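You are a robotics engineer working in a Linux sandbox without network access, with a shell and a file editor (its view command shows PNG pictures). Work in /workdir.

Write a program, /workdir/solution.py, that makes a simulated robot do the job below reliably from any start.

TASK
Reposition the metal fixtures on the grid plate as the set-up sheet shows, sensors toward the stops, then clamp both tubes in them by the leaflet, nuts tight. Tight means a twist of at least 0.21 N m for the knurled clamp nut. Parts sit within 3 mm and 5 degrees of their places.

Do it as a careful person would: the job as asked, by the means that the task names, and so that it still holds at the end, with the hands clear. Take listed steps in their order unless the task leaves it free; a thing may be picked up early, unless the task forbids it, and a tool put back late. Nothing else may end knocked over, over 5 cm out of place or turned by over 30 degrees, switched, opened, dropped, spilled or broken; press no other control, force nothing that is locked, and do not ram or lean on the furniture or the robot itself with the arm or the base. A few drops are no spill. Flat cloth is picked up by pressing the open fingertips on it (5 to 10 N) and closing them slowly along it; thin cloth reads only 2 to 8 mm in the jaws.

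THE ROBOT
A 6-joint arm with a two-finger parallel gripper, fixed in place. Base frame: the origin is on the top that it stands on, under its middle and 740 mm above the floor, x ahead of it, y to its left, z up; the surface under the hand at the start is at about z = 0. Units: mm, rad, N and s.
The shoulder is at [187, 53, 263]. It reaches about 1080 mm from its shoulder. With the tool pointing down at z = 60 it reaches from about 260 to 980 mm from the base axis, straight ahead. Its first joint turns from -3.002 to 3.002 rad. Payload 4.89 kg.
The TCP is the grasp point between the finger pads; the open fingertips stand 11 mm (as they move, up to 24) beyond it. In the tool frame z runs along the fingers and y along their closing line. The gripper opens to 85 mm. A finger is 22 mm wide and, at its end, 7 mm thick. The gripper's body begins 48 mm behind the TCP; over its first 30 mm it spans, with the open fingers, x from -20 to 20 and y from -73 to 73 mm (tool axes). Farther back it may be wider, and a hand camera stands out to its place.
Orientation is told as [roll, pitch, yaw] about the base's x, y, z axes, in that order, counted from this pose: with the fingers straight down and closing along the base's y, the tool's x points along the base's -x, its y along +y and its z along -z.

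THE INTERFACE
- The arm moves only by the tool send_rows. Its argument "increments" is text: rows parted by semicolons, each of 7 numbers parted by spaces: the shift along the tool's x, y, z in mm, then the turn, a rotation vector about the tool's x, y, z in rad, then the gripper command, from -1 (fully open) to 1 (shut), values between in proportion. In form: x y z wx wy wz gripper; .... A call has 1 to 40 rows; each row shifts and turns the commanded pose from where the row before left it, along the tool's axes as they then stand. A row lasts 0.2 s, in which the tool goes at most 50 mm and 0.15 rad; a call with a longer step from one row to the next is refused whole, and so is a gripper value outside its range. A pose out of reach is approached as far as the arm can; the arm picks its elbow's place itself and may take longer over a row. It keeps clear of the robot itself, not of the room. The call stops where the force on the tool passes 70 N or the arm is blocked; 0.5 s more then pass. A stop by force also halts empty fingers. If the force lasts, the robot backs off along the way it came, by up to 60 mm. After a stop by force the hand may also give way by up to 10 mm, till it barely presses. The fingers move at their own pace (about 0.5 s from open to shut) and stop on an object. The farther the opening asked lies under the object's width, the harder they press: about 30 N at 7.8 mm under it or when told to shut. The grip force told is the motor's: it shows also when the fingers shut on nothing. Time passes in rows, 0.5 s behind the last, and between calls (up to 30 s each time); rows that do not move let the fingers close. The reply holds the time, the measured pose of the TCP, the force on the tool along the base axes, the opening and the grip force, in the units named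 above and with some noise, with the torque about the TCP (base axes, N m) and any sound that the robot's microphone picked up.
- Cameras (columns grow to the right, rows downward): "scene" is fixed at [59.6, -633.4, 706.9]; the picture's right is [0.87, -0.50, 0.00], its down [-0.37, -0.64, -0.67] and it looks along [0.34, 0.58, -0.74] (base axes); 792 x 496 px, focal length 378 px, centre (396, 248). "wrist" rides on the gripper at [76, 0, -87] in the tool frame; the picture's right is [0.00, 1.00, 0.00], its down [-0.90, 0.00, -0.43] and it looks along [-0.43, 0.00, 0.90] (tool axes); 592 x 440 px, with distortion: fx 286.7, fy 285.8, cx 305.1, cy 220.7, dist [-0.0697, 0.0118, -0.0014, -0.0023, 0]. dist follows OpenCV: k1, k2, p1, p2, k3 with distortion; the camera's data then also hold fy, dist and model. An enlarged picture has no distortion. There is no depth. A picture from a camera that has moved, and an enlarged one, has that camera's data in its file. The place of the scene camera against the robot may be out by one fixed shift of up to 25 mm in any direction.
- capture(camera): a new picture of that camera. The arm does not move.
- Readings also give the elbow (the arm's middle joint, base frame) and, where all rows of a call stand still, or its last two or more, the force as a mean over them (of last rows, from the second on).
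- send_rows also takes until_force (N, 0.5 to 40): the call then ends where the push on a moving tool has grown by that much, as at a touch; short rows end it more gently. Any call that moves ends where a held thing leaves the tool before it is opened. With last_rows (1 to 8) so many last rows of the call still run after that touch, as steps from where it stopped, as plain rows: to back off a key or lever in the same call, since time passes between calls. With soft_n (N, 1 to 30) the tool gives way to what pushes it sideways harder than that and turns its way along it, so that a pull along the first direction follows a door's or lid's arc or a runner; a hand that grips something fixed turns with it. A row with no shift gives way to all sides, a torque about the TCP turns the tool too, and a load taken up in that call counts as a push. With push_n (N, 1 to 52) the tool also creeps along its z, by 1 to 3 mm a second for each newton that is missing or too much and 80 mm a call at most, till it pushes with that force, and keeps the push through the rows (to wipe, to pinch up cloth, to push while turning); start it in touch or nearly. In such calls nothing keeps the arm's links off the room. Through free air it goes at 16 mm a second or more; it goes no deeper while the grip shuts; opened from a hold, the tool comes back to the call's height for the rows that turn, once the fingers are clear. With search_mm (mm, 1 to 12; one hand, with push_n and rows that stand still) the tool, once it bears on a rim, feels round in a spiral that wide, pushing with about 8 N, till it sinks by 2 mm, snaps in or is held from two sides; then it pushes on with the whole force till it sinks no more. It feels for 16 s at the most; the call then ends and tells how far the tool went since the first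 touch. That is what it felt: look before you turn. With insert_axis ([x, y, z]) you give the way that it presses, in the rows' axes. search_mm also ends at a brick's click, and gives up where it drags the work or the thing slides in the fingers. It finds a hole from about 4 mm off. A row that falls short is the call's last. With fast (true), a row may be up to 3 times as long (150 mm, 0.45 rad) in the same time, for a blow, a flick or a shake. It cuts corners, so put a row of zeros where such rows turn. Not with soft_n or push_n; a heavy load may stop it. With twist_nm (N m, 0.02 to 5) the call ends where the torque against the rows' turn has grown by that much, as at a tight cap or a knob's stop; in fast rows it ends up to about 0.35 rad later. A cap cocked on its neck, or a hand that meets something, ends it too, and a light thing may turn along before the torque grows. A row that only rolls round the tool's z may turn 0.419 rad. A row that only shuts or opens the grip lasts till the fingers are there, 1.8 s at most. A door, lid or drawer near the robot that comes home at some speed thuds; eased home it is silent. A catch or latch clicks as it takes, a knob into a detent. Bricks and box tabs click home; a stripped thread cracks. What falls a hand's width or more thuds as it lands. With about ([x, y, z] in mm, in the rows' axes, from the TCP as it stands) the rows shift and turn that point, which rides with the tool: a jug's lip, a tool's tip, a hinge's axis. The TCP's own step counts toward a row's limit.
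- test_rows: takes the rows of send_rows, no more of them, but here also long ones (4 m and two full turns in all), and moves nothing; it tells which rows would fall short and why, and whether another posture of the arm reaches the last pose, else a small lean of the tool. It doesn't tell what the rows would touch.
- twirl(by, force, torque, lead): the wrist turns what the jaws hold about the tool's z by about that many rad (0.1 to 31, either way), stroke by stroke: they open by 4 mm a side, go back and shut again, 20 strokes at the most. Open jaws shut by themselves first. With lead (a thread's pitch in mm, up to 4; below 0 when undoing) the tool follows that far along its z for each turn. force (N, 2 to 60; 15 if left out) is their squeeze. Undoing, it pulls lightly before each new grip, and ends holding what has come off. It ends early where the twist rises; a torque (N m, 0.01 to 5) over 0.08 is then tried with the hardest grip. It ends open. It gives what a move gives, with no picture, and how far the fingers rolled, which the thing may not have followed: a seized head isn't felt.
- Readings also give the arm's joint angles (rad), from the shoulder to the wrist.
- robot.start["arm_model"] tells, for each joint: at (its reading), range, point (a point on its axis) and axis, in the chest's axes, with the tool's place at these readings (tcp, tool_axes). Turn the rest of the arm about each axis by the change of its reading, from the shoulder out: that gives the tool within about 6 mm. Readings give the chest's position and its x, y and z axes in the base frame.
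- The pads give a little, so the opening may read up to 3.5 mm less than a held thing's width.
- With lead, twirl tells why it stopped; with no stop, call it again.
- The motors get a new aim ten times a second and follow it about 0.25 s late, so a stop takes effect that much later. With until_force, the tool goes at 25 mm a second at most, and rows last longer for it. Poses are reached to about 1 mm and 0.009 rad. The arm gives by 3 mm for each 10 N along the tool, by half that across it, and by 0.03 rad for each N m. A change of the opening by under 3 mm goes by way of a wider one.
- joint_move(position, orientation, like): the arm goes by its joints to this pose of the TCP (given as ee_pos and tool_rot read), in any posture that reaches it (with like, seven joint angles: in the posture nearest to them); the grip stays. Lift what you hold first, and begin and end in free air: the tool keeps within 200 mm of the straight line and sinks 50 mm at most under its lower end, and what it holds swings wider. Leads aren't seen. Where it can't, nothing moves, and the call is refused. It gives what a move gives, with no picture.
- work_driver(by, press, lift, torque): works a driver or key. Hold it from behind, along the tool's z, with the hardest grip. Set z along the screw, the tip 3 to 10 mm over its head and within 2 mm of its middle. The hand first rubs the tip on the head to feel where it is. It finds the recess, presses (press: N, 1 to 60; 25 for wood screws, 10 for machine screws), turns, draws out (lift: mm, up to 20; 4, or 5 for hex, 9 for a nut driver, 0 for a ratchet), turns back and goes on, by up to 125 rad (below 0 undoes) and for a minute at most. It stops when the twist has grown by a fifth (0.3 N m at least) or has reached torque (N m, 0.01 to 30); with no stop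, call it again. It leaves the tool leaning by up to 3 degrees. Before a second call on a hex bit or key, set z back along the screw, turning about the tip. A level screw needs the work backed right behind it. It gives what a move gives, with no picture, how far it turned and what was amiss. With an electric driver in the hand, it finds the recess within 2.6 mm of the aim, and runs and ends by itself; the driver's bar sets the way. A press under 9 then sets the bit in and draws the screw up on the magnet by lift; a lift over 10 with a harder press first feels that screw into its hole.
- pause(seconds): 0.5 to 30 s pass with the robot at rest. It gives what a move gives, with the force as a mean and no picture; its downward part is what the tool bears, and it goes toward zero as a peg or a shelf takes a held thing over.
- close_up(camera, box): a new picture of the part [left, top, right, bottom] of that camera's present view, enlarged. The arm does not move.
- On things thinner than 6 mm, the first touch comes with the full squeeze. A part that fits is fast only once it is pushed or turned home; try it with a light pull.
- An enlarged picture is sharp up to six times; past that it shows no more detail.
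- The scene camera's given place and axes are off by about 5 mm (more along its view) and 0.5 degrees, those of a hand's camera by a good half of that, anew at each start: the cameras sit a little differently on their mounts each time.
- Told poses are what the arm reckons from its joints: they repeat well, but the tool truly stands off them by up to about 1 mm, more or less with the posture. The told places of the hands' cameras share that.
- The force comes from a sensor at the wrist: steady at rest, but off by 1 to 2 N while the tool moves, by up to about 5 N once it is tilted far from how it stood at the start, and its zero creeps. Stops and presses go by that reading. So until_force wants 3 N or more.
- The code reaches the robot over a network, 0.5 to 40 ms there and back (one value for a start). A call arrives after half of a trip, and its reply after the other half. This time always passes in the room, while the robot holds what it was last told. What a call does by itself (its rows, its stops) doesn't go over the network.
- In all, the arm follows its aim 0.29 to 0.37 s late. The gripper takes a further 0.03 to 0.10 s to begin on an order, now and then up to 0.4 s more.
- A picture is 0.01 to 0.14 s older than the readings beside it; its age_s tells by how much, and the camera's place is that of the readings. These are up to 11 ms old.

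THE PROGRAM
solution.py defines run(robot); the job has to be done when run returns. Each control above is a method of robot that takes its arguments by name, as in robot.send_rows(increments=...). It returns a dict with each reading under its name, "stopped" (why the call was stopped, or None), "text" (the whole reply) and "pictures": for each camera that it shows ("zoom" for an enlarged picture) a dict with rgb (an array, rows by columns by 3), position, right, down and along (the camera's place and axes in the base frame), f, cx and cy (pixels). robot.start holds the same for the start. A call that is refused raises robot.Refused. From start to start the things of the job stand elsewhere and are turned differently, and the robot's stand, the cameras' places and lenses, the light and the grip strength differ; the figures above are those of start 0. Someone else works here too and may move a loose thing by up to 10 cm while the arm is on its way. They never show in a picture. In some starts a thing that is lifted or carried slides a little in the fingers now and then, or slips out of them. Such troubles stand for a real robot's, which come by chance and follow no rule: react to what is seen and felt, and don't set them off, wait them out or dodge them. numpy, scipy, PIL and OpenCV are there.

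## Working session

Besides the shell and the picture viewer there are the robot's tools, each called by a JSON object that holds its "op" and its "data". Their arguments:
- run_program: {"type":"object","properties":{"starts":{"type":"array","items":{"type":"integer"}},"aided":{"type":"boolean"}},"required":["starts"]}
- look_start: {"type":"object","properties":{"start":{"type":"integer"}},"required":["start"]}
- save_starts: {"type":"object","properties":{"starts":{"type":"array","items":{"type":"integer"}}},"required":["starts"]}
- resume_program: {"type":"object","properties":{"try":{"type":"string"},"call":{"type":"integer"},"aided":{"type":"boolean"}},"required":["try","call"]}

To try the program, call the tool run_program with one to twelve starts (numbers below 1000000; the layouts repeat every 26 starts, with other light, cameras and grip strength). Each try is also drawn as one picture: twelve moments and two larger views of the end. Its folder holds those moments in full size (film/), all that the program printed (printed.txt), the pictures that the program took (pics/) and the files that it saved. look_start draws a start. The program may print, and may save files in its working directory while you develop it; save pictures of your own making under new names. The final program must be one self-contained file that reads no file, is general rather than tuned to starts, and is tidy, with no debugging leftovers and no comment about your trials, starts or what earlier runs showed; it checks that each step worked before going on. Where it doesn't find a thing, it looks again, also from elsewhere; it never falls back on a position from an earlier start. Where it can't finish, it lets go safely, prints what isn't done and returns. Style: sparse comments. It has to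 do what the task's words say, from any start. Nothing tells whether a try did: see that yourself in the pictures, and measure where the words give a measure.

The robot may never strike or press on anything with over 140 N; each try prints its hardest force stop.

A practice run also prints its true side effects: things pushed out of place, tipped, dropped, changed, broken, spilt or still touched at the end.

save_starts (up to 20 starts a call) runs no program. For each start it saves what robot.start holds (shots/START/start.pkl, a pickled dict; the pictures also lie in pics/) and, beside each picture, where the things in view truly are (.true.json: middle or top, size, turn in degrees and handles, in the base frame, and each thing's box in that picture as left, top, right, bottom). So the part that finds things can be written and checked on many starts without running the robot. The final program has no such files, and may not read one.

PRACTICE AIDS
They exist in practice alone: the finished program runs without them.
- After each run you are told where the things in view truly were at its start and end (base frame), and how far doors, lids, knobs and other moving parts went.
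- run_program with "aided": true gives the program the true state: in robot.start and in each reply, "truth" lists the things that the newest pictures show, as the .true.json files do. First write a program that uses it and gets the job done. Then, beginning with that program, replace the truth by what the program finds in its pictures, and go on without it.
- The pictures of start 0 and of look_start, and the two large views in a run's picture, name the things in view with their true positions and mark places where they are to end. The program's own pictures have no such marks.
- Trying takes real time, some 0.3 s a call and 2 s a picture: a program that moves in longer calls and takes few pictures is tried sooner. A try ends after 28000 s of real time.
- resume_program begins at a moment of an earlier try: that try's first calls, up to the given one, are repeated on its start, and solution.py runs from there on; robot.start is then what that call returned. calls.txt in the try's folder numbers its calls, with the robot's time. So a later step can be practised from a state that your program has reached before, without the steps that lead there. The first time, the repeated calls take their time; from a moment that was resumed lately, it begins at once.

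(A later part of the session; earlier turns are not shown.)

{"op": "run_program", "data": {"starts": [158,159,160,162,164,165,168,172,173,176,178,194]}}

```text
start 158: the program ran to its end; ended at 1157 s after 476 calls; force stops 0; side effects: none; picture: runs/038_start158/film.png
truly, at the start (base frame, mm): vee fixture middle [385.0, -67.0, 30.0], turned -135.0 degrees; vee fixture middle [640.0, -322.0, 30.0], turned -135.0 degrees; vee fixture middle [442.0, -11.0, 30.0], turned -135.0 degrees; vee fixture middle [696.0, -265.0, 30.0], turned -135.0 degrees; end stop middle [551.0, 30.0, 10.0], turned -135.0 degrees; end stop middle [725.0, -237.0, 43.0], turned -135.0 degrees; sensor post middle [393.0, -299.0, 38.0], turned -148.0 degrees; sensor post middle [660.0, -658.0, 38.0], turned -176.0 degrees; cut tube middle [277.0, 98.0, 31.0], turned 45.0 degrees; cut tube middle [387.0, 31.0, 19.0], turned 46.0 degrees; clamp strap middle [773.0, -314.0, 10.0], turned 137.0 degrees; thick washer middle [702.0, -534.0, 4.0], turned -129.0 degrees; clamp strap middle [827.0, -398.0, 10.0], turned 56.0 degrees; thick washer middle [570.0, -546.0, 4.0], turned 133.0 degrees; knurled clamp nut middle [607.0, -476.0, 10.0], turned -52.0 degrees; knurled clamp nut middle [755.0, -449.0, 10.0], turned 16.0 degrees
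truly, at the end (base frame, mm): vee fixture middle [442.0, -152.0, 30.0], turned -45.0 degrees; vee fixture middle [555.0, -265.0, 29.0], turned -45.0 degrees; vee fixture middle [499.0, -96.0, 30.0], turned -45.0 degrees; vee fixture middle [612.0, -209.0, 30.0], turned 135.0 degrees; end stop middle [470.0, -67.0, 43.0], turned -45.0 degrees; end stop middle [414.0, -124.0, 43.0], turned -45.0 degrees; sensor post middle [636.0, -233.0, 43.0], turned -45.0 degrees; sensor post middle [580.0, -290.0, 43.0], turned -45.0 degrees; cut tube middle [491.0, -202.0, 55.0], turned -45.0 degrees; cut tube middle [548.0, -145.0, 55.0], turned -45.0 degrees; clamp strap middle [499.0, -151.0, 70.0], turned 136.0 degrees; thick washer middle [556.0, -208.0, 84.0], turned -114.0 degrees; clamp strap middle [555.0, -208.0, 70.0], turned 135.0 degrees; knurled clamp nut middle [499.0, -152.0, 98.0], turned -151.0 degrees; knurled clamp nut middle [555.0, -209.0, 98.0], turned -83.0 degrees
sensor: it is not seen where it should be
The nuts bear 0.43 and 0.38 N m.

start 159: the program ran to its end; ended at 974 s after 377 calls; force stops 0; side effects: none; picture: runs/038_start159/film.png
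truly, at the start (base frame, mm): vee fixture middle [421.0, -32.0, 30.0], turned -135.0 degrees; vee fixture middle [675.0, -286.0, 30.0], turned -135.0 degrees; vee fixture middle [537.0, 92.0, 25.0], turned 23.0 degrees; vee fixture middle [732.0, -230.0, 30.0], turned -135.0 degrees; end stop middle [506.0, 53.0, 43.0], turned -135.0 degrees; end stop middle [760.0, -202.0, 43.0], turned -135.0 degrees; sensor post middle [474.0, -363.0, 38.0], turned -9.0 degrees; sensor post middle [825.0, -537.0, 38.0], turned 130.0 degrees; cut tube middle [313.0, 133.0, 31.0], turned 45.0 degrees; cut tube middle [353.0, 101.0, 31.0], turned 45.0 degrees; clamp strap middle [838.0, -312.0, 10.0], turned -40.0 degrees; thick washer middle [563.0, -458.0, 4.0], turned 122.0 degrees; clamp strap middle [938.0, -400.0, 10.0], turned 91.0 degrees; thick washer middle [757.0, -429.0, 4.0], turned 155.0 degrees; knurled clamp nut middle [570.0, -400.0, 10.0], turned 41.0 degrees; knurled clamp nut middle [581.0, -511.0, 10.0], turned 140.0 degrees
truly, at the end (base frame, mm): vee fixture middle [477.0, -117.0, 30.0], turned -45.0 degrees; vee fixture middle [590.0, -230.0, 30.0], turned -45.0 degrees; vee fixture middle [534.0, -60.0, 30.0], turned 135.0 degrees; vee fixture middle [647.0, -173.0, 30.0], turned 135.0 degrees; end stop middle [505.0, -32.0, 43.0], turned -45.0 degrees; end stop middle [449.0, -89.0, 43.0], turned -45.0 degrees; sensor post middle [672.0, -198.0, 43.0], turned -45.0 degrees; sensor post middle [615.0, -255.0, 43.0], turned -45.0 degrees; cut tube middle [527.0, -167.0, 55.0], turned -45.0 degrees; cut tube middle [584.0, -110.0, 55.0], turned -45.0 degrees; clamp strap middle [534.0, -116.0, 70.0], turned -45.0 degrees; thick washer middle [534.0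, -117.0, 84.0], turned 156.0 degrees; clamp strap middle [591.0, -173.0, 70.0], turned -45.0 degrees; thick washer middle [591.0, -173.0, 84.0], turned 169.0 degrees; knurled clamp nut middle [534.0, -117.0, 98.0], turned -71.0 degrees; knurled clamp nut middle [590.0, -173.0, 98.0], turned 60.0 degrees
The nuts bear 0.40 and 0.44 N m.

start 160: the program ran to its end; ended at 1033 s after 415 calls; force stops 0; side effects: none; picture: runs/038_start160/film.png
truly, at the start (base frame, mm): vee fixture middle [385.0, 4.0, 30.0], turned -135.0 degrees; vee fixture middle [640.0, -251.0, 30.0], turned -135.0 degrees; vee fixture middle [442.0, 60.0, 30.0], turned -135.0 degrees; vee fixture middle [697.0, -194.0, 30.0], turned -135.0 degrees; end stop middle [470.0, 88.0, 43.0], turned -135.0 degrees; end stop middle [725.0, -166.0, 43.0], turned -135.0 degrees; sensor post middle [275.0, -220.0, 38.0], turned 150.0 degrees; sensor post middle [361.0, -185.0, 15.0], turned -1.0 degrees; cut tube middle [277.0, 168.0, 31.0], turned 45.0 degrees; cut tube middle [317.0, 136.0, 31.0], turned 45.0 degrees; clamp strap middle [793.0, -386.0, 10.0], turned -70.0 degrees; thick washer middle [745.0, -118.0, 4.0], turned -92.0 degrees; clamp strap middle [503.0, -385.0, 10.0], turned 77.0 degrees; thick washer middle [825.0, -230.0, 4.0], turned 83.0 degrees; knurled clamp nut middle [735.0, -304.0, 10.0], turned -84.0 degrees; knurled clamp nut middle [675.0, -410.0, 10.0], turned -151.0 degrees
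truly, at the end (base frame, mm): vee fixture middle [442.0, -81.0, 29.0], turned -45.0 degrees; vee fixture middle [555.0, -194.0, 29.0], turned -45.0 degrees; vee fixture middle [498.0, -25.0, 30.0], turned 135.0 degrees; vee fixture middle [612.0, -138.0, 29.0], turned 135.0 degrees; end stop middle [470.0, 3.0, 43.0], turned -45.0 degrees; end stop middle [414.0, -53.0, 43.0], turned -45.0 degrees; sensor post middle [580.0, -219.0, 43.0], turned -45.0 degrees; sensor post middle [636.0, -163.0, 43.0], turned -45.0 degrees; cut tube middle [492.0, -132.0, 55.0], turned -45.0 degrees; cut tube middle [548.0, -75.0, 55.0], turned -45.0 degrees; clamp strap middle [555.0, -138.0, 70.0], turned -44.0 degrees; clamp strap middle [499.0, -81.0, 70.0], turned 134.0 degrees; thick washer middle [556.0, -138.0, 84.0], turned 77.0 degrees; knurled clamp nut middle [499.0, -81.0, 97.0], turned 132.0 degrees; knurled clamp nut middle [555.0, -138.0, 98.0], turned 91.0 degrees; leaflet middle [883.0, -72.0, 133.0], turned -45.0 degrees
nut: the grip missed
The nuts bear 0.56 and 0.43 N m.

start 162: the program ran to its end; ended at 1041 s after 429 calls; force stops 0; side effects: none; picture: runs/038_start162/film.png
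truly, at the start (base frame, mm): vee fixture middle [275.0, -270.0, 30.0], turned 180.0 degrees; vee fixture middle [275.0, -630.0, 30.0], turned 180.0 degrees; vee fixture middle [355.0, -270.0, 30.0], turned 180.0 degrees; vee fixture middle [355.0, -630.0, 30.0], turned 180.0 degrees; end stop middle [395.0, -270.0, 43.0], turned 180.0 degrees; end stop middle [395.0, -630.0, 43.0], turned 180.0 degrees; sensor post middle [99.0, -305.0, 38.0], turned -13.0 degrees; sensor post middle [89.0, -461.0, 38.0], turned -50.0 degrees; cut tube middle [315.0, -77.0, 31.0], turned 0.0 degrees; cut tube middle [321.0, -128.0, 31.0], turned 0.0 degrees; clamp strap middle [320.0, -766.0, 10.0], turned -13.0 degrees; thick washer middle [364.0, -885.0, 4.0], turned 119.0 degrees; clamp strap middle [-4.0, -592.0, 10.0], turned -15.0 degrees; thick washer middle [67.0, -726.0, 4.0], turned 30.0 degrees; knurled clamp nut middle [156.0, -721.0, 10.0], turned -26.0 degrees; knurled clamp nut middle [220.0, -759.0, 10.0], turned 41.0 degrees
truly, at the end (base frame, mm): vee fixture middle [255.0, -370.0, 30.0], turned -90.0 degrees; vee fixture middle [255.0, -530.0, 29.0], turned -90.0 degrees; vee fixture middle [335.0, -370.0, 30.0], turned 90.0 degrees; vee fixture middle [335.0, -530.0, 29.0], turned 90.0 degrees; end stop middle [335.0, -330.0, 43.0], turned -90.0 degrees; end stop middle [255.0, -330.0, 43.0], turned -90.0 degrees; sensor post middle [255.0, -565.0, 43.0], turned -90.0 degrees; sensor post middle [335.0, -565.0, 43.0], turned -90.0 degrees; cut tube middle [255.0, -440.0, 55.0], turned -90.0 degrees; cut tube middle [335.0, -442.0, 55.0], turned -90.0 degrees; clamp strap middle [296.0, -490.0, 70.0], turned 89.0 degrees; thick washer middle [296.0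, -490.0, 84.0], turned -106.0 degrees; clamp strap middle [295.0, -410.0, 70.0], turned 89.0 degrees; thick washer middle [296.0, -410.0, 84.0], turned 48.0 degrees; knurled clamp nut middle [295.0, -410.0, 98.0], turned -159.0 degrees; knurled clamp nut middle [295.0, -490.0, 97.0], turned -102.0 degrees
The nuts bear 0.50 and 0.42 N m.

start 164: the program ran to its end; ended at 991 s after 375 calls; force stops 0; side effects: none; picture: runs/038_start164/film.png
truly, at the start (base frame, mm): vee fixture middle [385.0, 4.0, 30.0], turned -135.0 degrees; vee fixture middle [640.0, -251.0, 30.0], turned -135.0 degrees; vee fixture middle [442.0, 60.0, 30.0], turned -135.0 degrees; vee fixture middle [696.0, -194.0, 30.0], turned -135.0 degrees; end stop middle [454.0, 185.0, 10.0], turned -128.0 degrees; end stop middle [725.0, -166.0, 43.0], turned -135.0 degrees; sensor post middle [276.0, -173.0, 38.0], turned -56.0 degrees; sensor post middle [837.0, -357.0, 38.0], turned -84.0 degrees; cut tube middle [277.0, 168.0, 31.0], turned 45.0 degrees; cut tube middle [317.0, 136.0, 31.0], turned 45.0 degrees; clamp strap middle [781.0, -270.0, 10.0], turned -28.0 degrees; thick washer middle [887.0, -394.0, 4.0], turned 24.0 degrees; clamp strap middle [456.0, -300.0, 10.0], turned -110.0 degrees; thick washer middle [857.0, -290.0, 4.0], turned -134.0 degrees; knurled clamp nut middle [606.0, -404.0, 10.0], turned -158.0 degrees; knurled clamp nut middle [671.0, -462.0, 10.0], turned 146.0 degrees
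truly, at the end (base frame, mm): vee fixture middle [442.0, -81.0, 30.0], turned -45.0 degrees; vee fixture middle [555.0, -194.0, 29.0], turned -45.0 degrees; vee fixture middle [498.0, -25.0, 30.0], turned -45.0 degrees; vee fixture middle [612.0, -138.0, 29.0], turned 135.0 degrees; end stop middle [470.0, 4.0, 43.0], turned -45.0 degrees; end stop middle [414.0, -53.0, 43.0], turned -45.0 degrees; sensor post middle [580.0, -219.0, 43.0], turned -45.0 degrees; sensor post middle [636.0, -163.0, 43.0], turned -45.0 degrees; cut tube middle [492.0, -131.0, 55.0], turned -45.0 degrees; cut tube middle [548.0, -75.0, 55.0], turned -45.0 degrees; clamp strap middle [555.0, -138.0, 70.0], turned 135.0 degrees; thick washer middle [556.0, -138.0, 84.0], turned 27.0 degrees; clamp strap middle [498.0, -82.0, 70.0], turned -45.0 degrees; knurled clamp nut middle [499.0, -81.0, 98.0], turned 89.0 degrees; knurled clamp nut middle [555.0, -138.0, 98.0], turned 41.0 degrees; leaflet middle [894.0, -78.0, 133.0], turned -45.0 degrees
The nuts bear 0.43 and 0.56 N m.

start 165: the program ran to its end; ended at 1085 s after 439 calls; force stops 0; side effects: none; picture: runs/038_start165/film.png
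truly, at the start (base frame, mm): vee fixture middle [385.0, 4.0, 30.0], turned -135.0 degrees; vee fixture middle [640.0, -251.0, 30.0], turned -135.0 degrees; vee fixture middle [442.0, 60.0, 30.0], turned -135.0 degrees; vee fixture middle [696.0, -194.0, 30.0], turned -135.0 degrees; end stop middle [470.0, 88.0, 43.0], turned -135.0 degrees; end stop middle [725.0, -166.0, 43.0], turned -135.0 degrees; sensor post middle [459.0, -269.0, 15.0], turned 120.0 degrees; sensor post middle [352.0, -207.0, 38.0], turned -33.0 degrees; cut tube middle [277.0, 168.0, 31.0], turned 45.0 degrees; cut tube middle [317.0, 136.0, 31.0], turned 45.0 degrees; clamp strap middle [517.0, -405.0, 10.0], turned -111.0 degrees; thick washer middle [418.0, -234.0, 4.0], turned -89.0 degrees; clamp strap middle [776.0, -345.0, 10.0], turned 166.0 degrees; thick washer middle [871.0, -293.0, 4.0], turned 128.0 degrees; knurled clamp nut middle [688.0, -407.0, 10.0], turned 146.0 degrees; knurled clamp nut middle [642.0, -486.0, 10.0], turned -151.0 degrees
truly, at the end (base frame, mm): vee fixture middle [442.0, -82.0, 29.0], turned -45.0 degrees; vee fixture middle [555.0, -195.0, 29.0], turned -45.0 degrees; vee fixture middle [499.0, -25.0, 30.0], turned 135.0 degrees; vee fixture middle [611.0, -138.0, 30.0], turned 135.0 degrees; end stop middle [470.0, 4.0, 43.0], turned -45.0 degrees; end stop middle [414.0, -53.0, 43.0], turned -45.0 degrees; sensor post middle [636.0, -163.0, 43.0], turned -45.0 degrees; sensor post middle [580.0, -219.0, 43.0], turned -45.0 degrees; cut tube middle [492.0, -132.0, 55.0], turned -45.0 degrees; cut tube middle [549.0, -75.0, 55.0], turned -45.0 degrees; clamp strap middle [499.0, -80.0, 70.0], turned -45.0 degrees; clamp strap middle [555.0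, -137.0, 70.0], turned -45.0 degrees; thick washer middle [555.0, -137.0, 84.0], turned 129.0 degrees; knurled clamp nut middle [499.0, -81.0, 98.0], turned 47.0 degrees; knurled clamp nut middle [555.0, -138.0, 98.0], turned 111.0 degrees; leaflet middle [872.0, -86.0, 133.0], turned -48.0 degrees
stop: it slipped out
washer: it slipped out
The nuts bear 0.43 and 0.42 N m.

start 168: the program ran to its end; ended at 1024 s after 402 calls; force stops 0; side effects: none; picture: runs/038_start168/film.png
truly, at the start (base frame, mm): vee fixture middle [275.0, -270.0, 30.0], turned -180.0 degrees; vee fixture middle [275.0, -630.0, 30.0], turned -180.0 degrees; vee fixture middle [355.0, -270.0, 30.0], turned -180.0 degrees; vee fixture middle [355.0, -630.0, 30.0], turned -180.0 degrees; end stop middle [461.0, -291.0, 10.0], turned -1.0 degrees; end stop middle [395.0, -630.0, 43.0], turned -180.0 degrees; sensor post middle [148.0, -318.0, 38.0], turned 3.0 degrees; sensor post middle [67.0, -441.0, 38.0], turned -55.0 degrees; cut tube middle [315.0, -77.0, 31.0], turned 0.0 degrees; cut tube middle [340.0, -181.0, 12.0], turned -166.0 degrees; clamp strap middle [320.0, -753.0, 10.0], turned 69.0 degrees; thick washer middle [131.0, -575.0, 4.0], turned -75.0 degrees; clamp strap middle [379.0, -859.0, 10.0], turned -145.0 degrees; thick washer middle [97.0, -712.0, 4.0], turned 79.0 degrees; knurled clamp nut middle [212.0, -740.0, 10.0], turned -32.0 degrees; knurled clamp nut middle [34.0, -720.0, 10.0], turned 36.0 degrees
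truly, at the end (base frame, mm): vee fixture middle [255.0, -370.0, 30.0], turned -90.0 degrees; vee fixture middle [255.0, -530.0, 29.0], turned -90.0 degrees; vee fixture middle [335.0, -370.0, 30.0], turned -90.0 degrees; vee fixture middle [335.0, -530.0, 29.0], turned 90.0 degrees; end stop middle [335.0, -330.0, 43.0], turned 90.0 degrees; end stop middle [255.0, -330.0, 43.0], turned -90.0 degrees; sensor post middle [255.0, -565.0, 43.0], turned -90.0 degrees; sensor post middle [335.0, -565.0, 43.0], turned -90.0 degrees; cut tube middle [255.0, -440.0, 55.0], turned -90.0 degrees; cut tube middle [335.0, -440.0, 55.0], turned -90.0 degrees; clamp strap middle [294.0, -410.0, 70.0], turned 91.0 degrees; clamp strap middle [295.0, -490.0, 70.0], turned -90.0 degrees; thick washer middle [295.0, -490.0, 84.0], turned 109.0 degrees; knurled clamp nut middle [295.0, -410.0, 98.0], turned -118.0 degrees; knurled clamp nut middle [295.0, -490.0, 98.0], turned -42.0 degrees; leaflet middle [579.0, -676.0, 133.0], turned -91.0 degrees
washer: it slipped out
The nuts bear 0.44 and 0.43 N m.

start 172: the program ran to its end; ended at 1077 s after 420 calls; force stops 0; side effects: none; picture: runs/038_start172/film.png
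truly, at the start (base frame, mm): vee fixture middle [385.0, 4.0, 30.0], turned -135.0 degrees; vee fixture middle [640.0, -251.0, 30.0], turned -135.0 degrees; vee fixture middle [442.0, 60.0, 30.0], turned -135.0 degrees; vee fixture middle [696.0, -194.0, 30.0], turned -135.0 degrees; end stop middle [532.0, 120.0, 10.0], turned 44.0 degrees; end stop middle [725.0, -166.0, 43.0], turned -135.0 degrees; sensor post middle [353.0, 92.0, 38.0], turned 162.0 degrees; sensor post middle [432.0, -283.0, 38.0], turned 168.0 degrees; cut tube middle [277.0, 168.0, 31.0], turned 45.0 degrees; cut tube middle [317.0, 136.0, 31.0], turned 45.0 degrees; clamp strap middle [774.0, -303.0, 10.0], turned 151.0 degrees; thick washer middle [874.0, -406.0, 4.0], turned -157.0 degrees; clamp strap middle [802.0, -398.0, 10.0], turned -44.0 degrees; thick washer middle [694.0, -437.0, 4.0], turned 112.0 degrees; knurled clamp nut middle [672.0, -531.0, 10.0], turned 74.0 degrees; knurled clamp nut middle [726.0, -483.0, 10.0], turned 67.0 degrees
truly, at the end (base frame, mm): vee fixture middle [442.0, -81.0, 30.0], turned -45.0 degrees; vee fixture middle [555.0, -195.0, 29.0], turned -45.0 degrees; vee fixture middle [499.0, -25.0, 30.0], turned -45.0 degrees; vee fixture middle [612.0, -138.0, 29.0], turned 135.0 degrees; end stop middle [470.0, 3.0, 43.0], turned -45.0 degrees; end stop middle [413.0, -53.0, 43.0], turned -45.0 degrees; sensor post middle [580.0, -219.0, 43.0], turned -45.0 degrees; sensor post middle [636.0, -163.0, 43.0], turned -45.0 degrees; cut tube middle [491.0, -131.0, 55.0], turned -45.0 degrees; cut tube middle [549.0, -75.0, 55.0], turned -45.0 degrees; clamp strap middle [499.0, -82.0, 70.0], turned -45.0 degrees; thick washer middle [555.0, -137.0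, 83.0], turned -173.0 degrees; clamp strap middle [555.0, -138.0, 70.0], turned -46.0 degrees; thick washer middle [499.0, -81.0, 84.0], turned 120.0 degrees; knurled clamp nut middle [555.0, -138.0, 97.0], turned -80.0 degrees; knurled clamp nut middle [499.0, -81.0, 98.0], turned -49.0 degrees
The nuts bear 0.41 and 0.42 N m.

start 173: the program ran to its end; ended at 1039 s after 414 calls; force stops 0; side effects: none; picture: runs/038_start173/film.png
truly, at the start (base frame, mm): vee fixture middle [421.0, -32.0, 30.0], turned -135.0 degrees; vee fixture middle [675.0, -286.0, 30.0], turned -135.0 degrees; vee fixture middle [477.0, 25.0, 30.0], turned -135.0 degrees; vee fixture middle [732.0, -230.0, 30.0], turned -135.0 degrees; end stop middle [506.0, 53.0, 43.0], turned -135.0 degrees; end stop middle [760.0, -202.0, 43.0], turned -135.0 degrees; sensor post middle [405.0, 77.0, 17.0], turned -77.0 degrees; sensor post middle [769.0, -348.0, 38.0], turned 81.0 degrees; cut tube middle [313.0, 133.0, 31.0], turned 45.0 degrees; cut tube middle [353.0, 101.0, 31.0], turned 45.0 degrees; clamp strap middle [758.0, -140.0, 10.0], turned -133.0 degrees; thick washer middle [723.0, -451.0, 4.0], turned 30.0 degrees; clamp strap middle [883.0, -437.0, 10.0], turned 128.0 degrees; thick washer middle [551.0, -443.0, 4.0], turned 118.0 degrees; knurled clamp nut middle [599.0, -493.0, 10.0], turned 138.0 degrees; knurled clamp nut middle [749.0, -564.0, 10.0], turned -72.0 degrees
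truly, at the end (base frame, mm): vee fixture middle [477.0, -117.0, 30.0], turned -45.0 degrees; vee fixture middle [590.0, -230.0, 29.0], turned -45.0 degrees; vee fixture middle [534.0, -60.0, 30.0], turned 135.0 degrees; vee fixture middle [647.0, -173.0, 29.0], turned 135.0 degrees; end stop middle [506.0, -32.0, 43.0], turned -45.0 degrees; end stop middle [449.0, -89.0, 43.0], turned -45.0 degrees; sensor post middle [615.0, -255.0, 43.0], turned -45.0 degrees; sensor post middle [672.0, -198.0, 43.0], turned -45.0 degrees; cut tube middle [527.0, -166.0, 55.0], turned -45.0 degrees; cut tube middle [584.0, -111.0, 55.0], turned -45.0 degrees; clamp strap middle [534.0, -117.0, 70.0], turned -45.0 degrees; thick washer middle [591.0, -173.0, 84.0], turned 45.0 degrees; clamp strap middle [590.0, -174.0, 70.0], turned -45.0 degrees; thick washer middle [534.0, -116.0, 84.0], turned 139.0 degrees; knurled clamp nut middle [534.0, -117.0, 98.0], turned 26.0 degrees; knurled clamp nut middle [590.0, -173.0, 98.0], turned 178.0 degrees
The nuts bear 0.41 and 0.41 N m.

start 176: the program ran to its end; ended at 1153 s after 474 calls; force stops 0; side effects: none; picture: runs/038_start176/film.png
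truly, at the start (base frame, mm): vee fixture middle [385.0, 4.0, 30.0], turned -135.0 degrees; vee fixture middle [640.0, -251.0, 30.0], turned -135.0 degrees; vee fixture middle [442.0, 60.0, 30.0], turned -135.0 degrees; vee fixture middle [697.0, -194.0, 30.0], turned -135.0 degrees; end stop middle [470.0, 88.0, 43.0], turned -135.0 degrees; end stop middle [725.0, -166.0, 43.0], turned -135.0 degrees; sensor post middle [342.0, 61.0, 38.0], turned 139.0 degrees; sensor post middle [389.0, -177.0, 38.0], turned -156.0 degrees; cut tube middle [214.0, 238.0, 15.0], turned 107.0 degrees; cut tube middle [317.0, 136.0, 31.0], turned 45.0 degrees; clamp strap middle [469.0, -351.0, 10.0], turned 100.0 degrees; thick washer middle [832.0, -402.0, 4.0], turned -51.0 degrees; clamp strap middle [815.0, -303.0, 10.0], turned -83.0 degrees; thick washer middle [614.0, -450.0, 4.0], turned -49.0 degrees; knurled clamp nut middle [564.0, -417.0, 10.0], turned -6.0 degrees; knurled clamp nut middle [658.0, -540.0, 10.0], turned -162.0 degrees
truly, at the end (base frame, mm): vee fixture middle [442.0, -81.0, 29.0], turned -45.0 degrees; vee fixture middle [555.0, -195.0, 29.0], turned -45.0 degrees; vee fixture middle [498.0, -25.0, 29.0], turned 135.0 degrees; vee fixture middle [612.0, -138.0, 29.0], turned 135.0 degrees; end stop middle [470.0, 3.0, 43.0], turned -45.0 degrees; end stop middle [413.0, -53.0, 43.0], turned -45.0 degrees; sensor post middle [580.0, -219.0, 43.0], turned -46.0 degrees; sensor post middle [636.0, -162.0, 43.0], turned -45.0 degrees; cut tube middle [491.0, -131.0, 55.0], turned -45.0 degrees; cut tube middle [549.0, -75.0, 55.0], turned -45.0 degrees; clamp strap middle [498.0, -82.0, 70.0], turned 135.0 degrees; thick washer middle [555.0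, -138.0, 84.0], turned -51.0 degrees; clamp strap middle [555.0, -138.0, 70.0], turned -44.0 degrees; knurled clamp nut middle [499.0, -81.0, 97.0], turned -150.0 degrees; knurled clamp nut middle [555.0, -138.0, 98.0], turned 98.0 degrees; leaflet middle [907.0, -93.0, 133.0], turned -45.0 degrees
sensor: it slipped out
sensor: it slipped out
The nuts bear 0.48 and 0.53 N m.

start 178: the program ran to its end; ended at 1233 s after 582 calls; force stops 0; side effects: none; picture: runs/038_start178/film.png
truly, at the start (base frame, mm): vee fixture middle [275.0, -270.0, 30.0], turned -180.0 degrees; vee fixture middle [275.0, -630.0, 30.0], turned -180.0 degrees; vee fixture middle [355.0, -270.0, 30.0], turned -180.0 degrees; vee fixture middle [355.0, -630.0, 30.0], turned -180.0 degrees; end stop middle [395.0, -270.0, 43.0], turned -180.0 degrees; end stop middle [395.0, -630.0, 43.0], turned -180.0 degrees; sensor post middle [242.0, -192.0, 38.0], turned -99.0 degrees; sensor post middle [56.0, -396.0, 38.0], turned 113.0 degrees; cut tube middle [315.0, -77.0, 31.0], turned 0.0 degrees; cut tube middle [321.0, -128.0, 31.0], turned 0.0 degrees; clamp strap middle [262.0, -885.0, 10.0], turned -20.0 degrees; thick washer middle [296.0, -736.0, 4.0], turned 60.0 degrees; clamp strap middle [355.0, -841.0, 10.0], turned 163.0 degrees; thick washer middle [154.0, -750.0, 4.0], turned -143.0 degrees; knurled clamp nut middle [108.0, -565.0, 10.0], turned 178.0 degrees; knurled clamp nut middle [58.0, -770.0, 10.0], turned -56.0 degrees
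truly, at the end (base frame, mm): vee fixture middle [255.0, -370.0, 29.0], turned -90.0 degrees; vee fixture middle [255.0, -530.0, 29.0], turned -90.0 degrees; vee fixture middle [335.0, -370.0, 29.0], turned 90.0 degrees; vee fixture middle [335.0, -530.0, 29.0], turned 90.0 degrees; end stop middle [335.0, -330.0, 43.0], turned -90.0 degrees; end stop middle [255.0, -330.0, 43.0], turned -90.0 degrees; sensor post middle [255.0, -565.0, 43.0], turned -90.0 degrees; sensor post middle [335.0, -565.0, 43.0], turned -90.0 degrees; cut tube middle [255.0, -441.0, 55.0], turned -90.0 degrees; cut tube middle [335.0, -442.0, 55.0], turned -90.0 degrees; clamp strap middle [295.0, -490.0, 70.0], turned 90.0 degrees; thick washer middle [295.0, -410.0, 83.0], turned 37.0 degrees; clamp strap middle [295.0, -410.0, 70.0], turned -91.0 degrees; thick washer middle [296.0, -490.0, 84.0], turned -128.0 degrees; knurled clamp nut middle [295.0, -410.0, 97.0], turned 48.0 degrees; knurled clamp nut middle [295.0, -490.0, 98.0], turned -145.0 degrees
The nuts bear 0.38 and 0.34 N m.

start 194: the program ran to its end; ended at 1009 s after 407 calls; force stops 0; side effects: none; picture: runs/038_start194/film.png
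truly, at the start (base frame, mm): vee fixture middle [275.0, -270.0, 30.0], turned -180.0 degrees; vee fixture middle [275.0, -630.0, 30.0], turned -180.0 degrees; vee fixture middle [355.0, -270.0, 30.0], turned -180.0 degrees; vee fixture middle [355.0, -630.0, 30.0], turned -180.0 degrees; end stop middle [461.0, -291.0, 10.0], turned -1.0 degrees; end stop middle [395.0, -630.0, 43.0], turned -180.0 degrees; sensor post middle [148.0, -318.0, 38.0], turned 3.0 degrees; sensor post middle [67.0, -441.0, 38.0], turned -55.0 degrees; cut tube middle [315.0, -77.0, 31.0], turned 0.0 degrees; cut tube middle [340.0, -181.0, 12.0], turned -166.0 degrees; clamp strap middle [320.0, -753.0, 10.0], turned 69.0 degrees; thick washer middle [131.0, -575.0, 4.0], turned -75.0 degrees; clamp strap middle [379.0, -859.0, 10.0], turned -145.0 degrees; thick washer middle [97.0, -712.0, 4.0], turned 79.0 degrees; knurled clamp nut middle [212.0, -740.0, 10.0], turned -32.0 degrees; knurled clamp nut middle [34.0, -720.0, 10.0], turned 36.0 degrees
truly, at the end (base frame, mm): vee fixture middle [255.0, -370.0, 29.0], turned -90.0 degrees; vee fixture middle [255.0, -530.0, 30.0], turned -90.0 degrees; vee fixture middle [335.0, -370.0, 29.0], turned -90.0 degrees; vee fixture middle [335.0, -530.0, 30.0], turned 90.0 degrees; end stop middle [335.0, -330.0, 43.0], turned 90.0 degrees; end stop middle [255.0, -330.0, 43.0], turned -90.0 degrees; sensor post middle [255.0, -565.0, 43.0], turned -90.0 degrees; sensor post middle [335.0, -565.0, 43.0], turned -90.0 degrees; cut tube middle [255.0, -441.0, 55.0], turned -90.0 degrees; cut tube middle [335.0, -441.0, 55.0], turned -90.0 degrees; clamp strap middle [295.0, -410.0, 70.0], turned 90.0 degrees; clamp strap middle [296.0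, -490.0, 70.0], turned -90.0 degrees; thick washer middle [296.0, -490.0, 84.0], turned 108.0 degrees; knurled clamp nut middle [295.0, -410.0, 97.0], turned -173.0 degrees; knurled clamp nut middle [295.0, -490.0, 98.0], turned -46.0 degrees; leaflet middle [579.0, -676.0, 133.0], turned -91.0 degrees
The nuts bear 0.50 and 0.41 N m.
```

```bash
cd /workdir && cmp solution.py runs/038_start194/solution.py && echo "final file = tested file"; python3 - <<'E'
import glob
from PIL import Image, ImageDraw
W=Image.new('RGB',(1200,669))
for i,d in enumerate(sorted(glob.glob('runs/038_start*'))):
    im=Image.open(sorted(glob.glob(d+'/pics/*.png'))[-1]).convert('RGB'); im.thumbnail((300,223))
    ImageDraw.Draw(im).text((4,4),d[-3:],fill=(255,255,0)); W.paste(im,((i%4)*300,(i//4)*223))
W.save('tmp/end038.png')
E
```

```text
final file = tested file
```

View /workdir/tmp/end038.png

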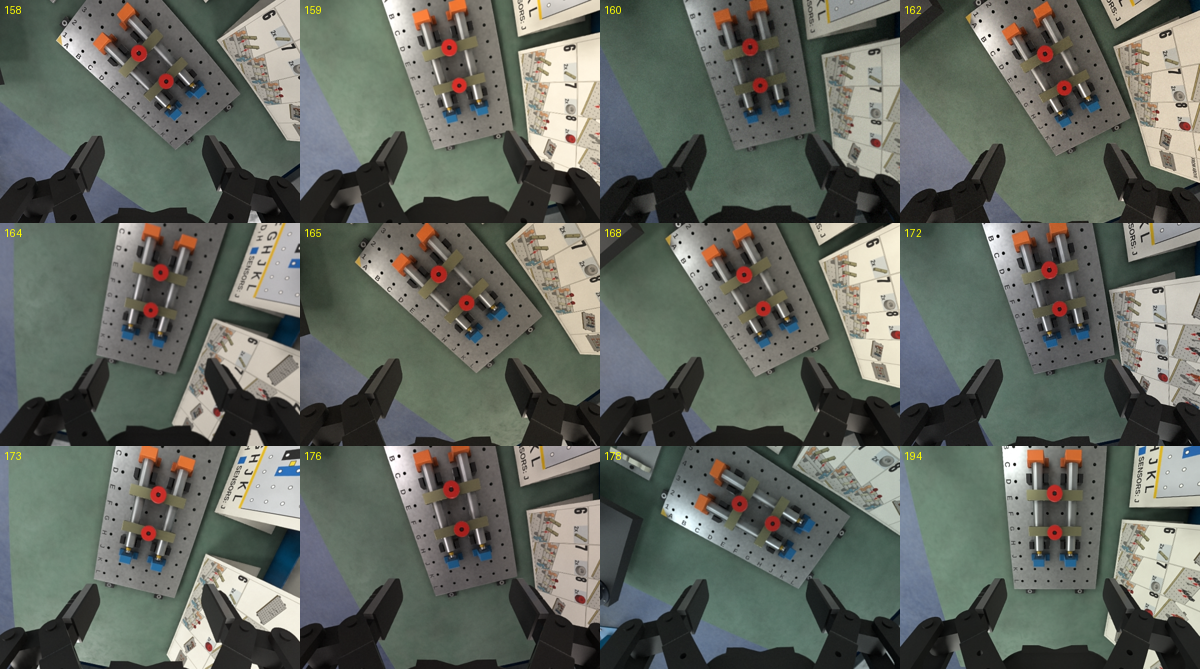

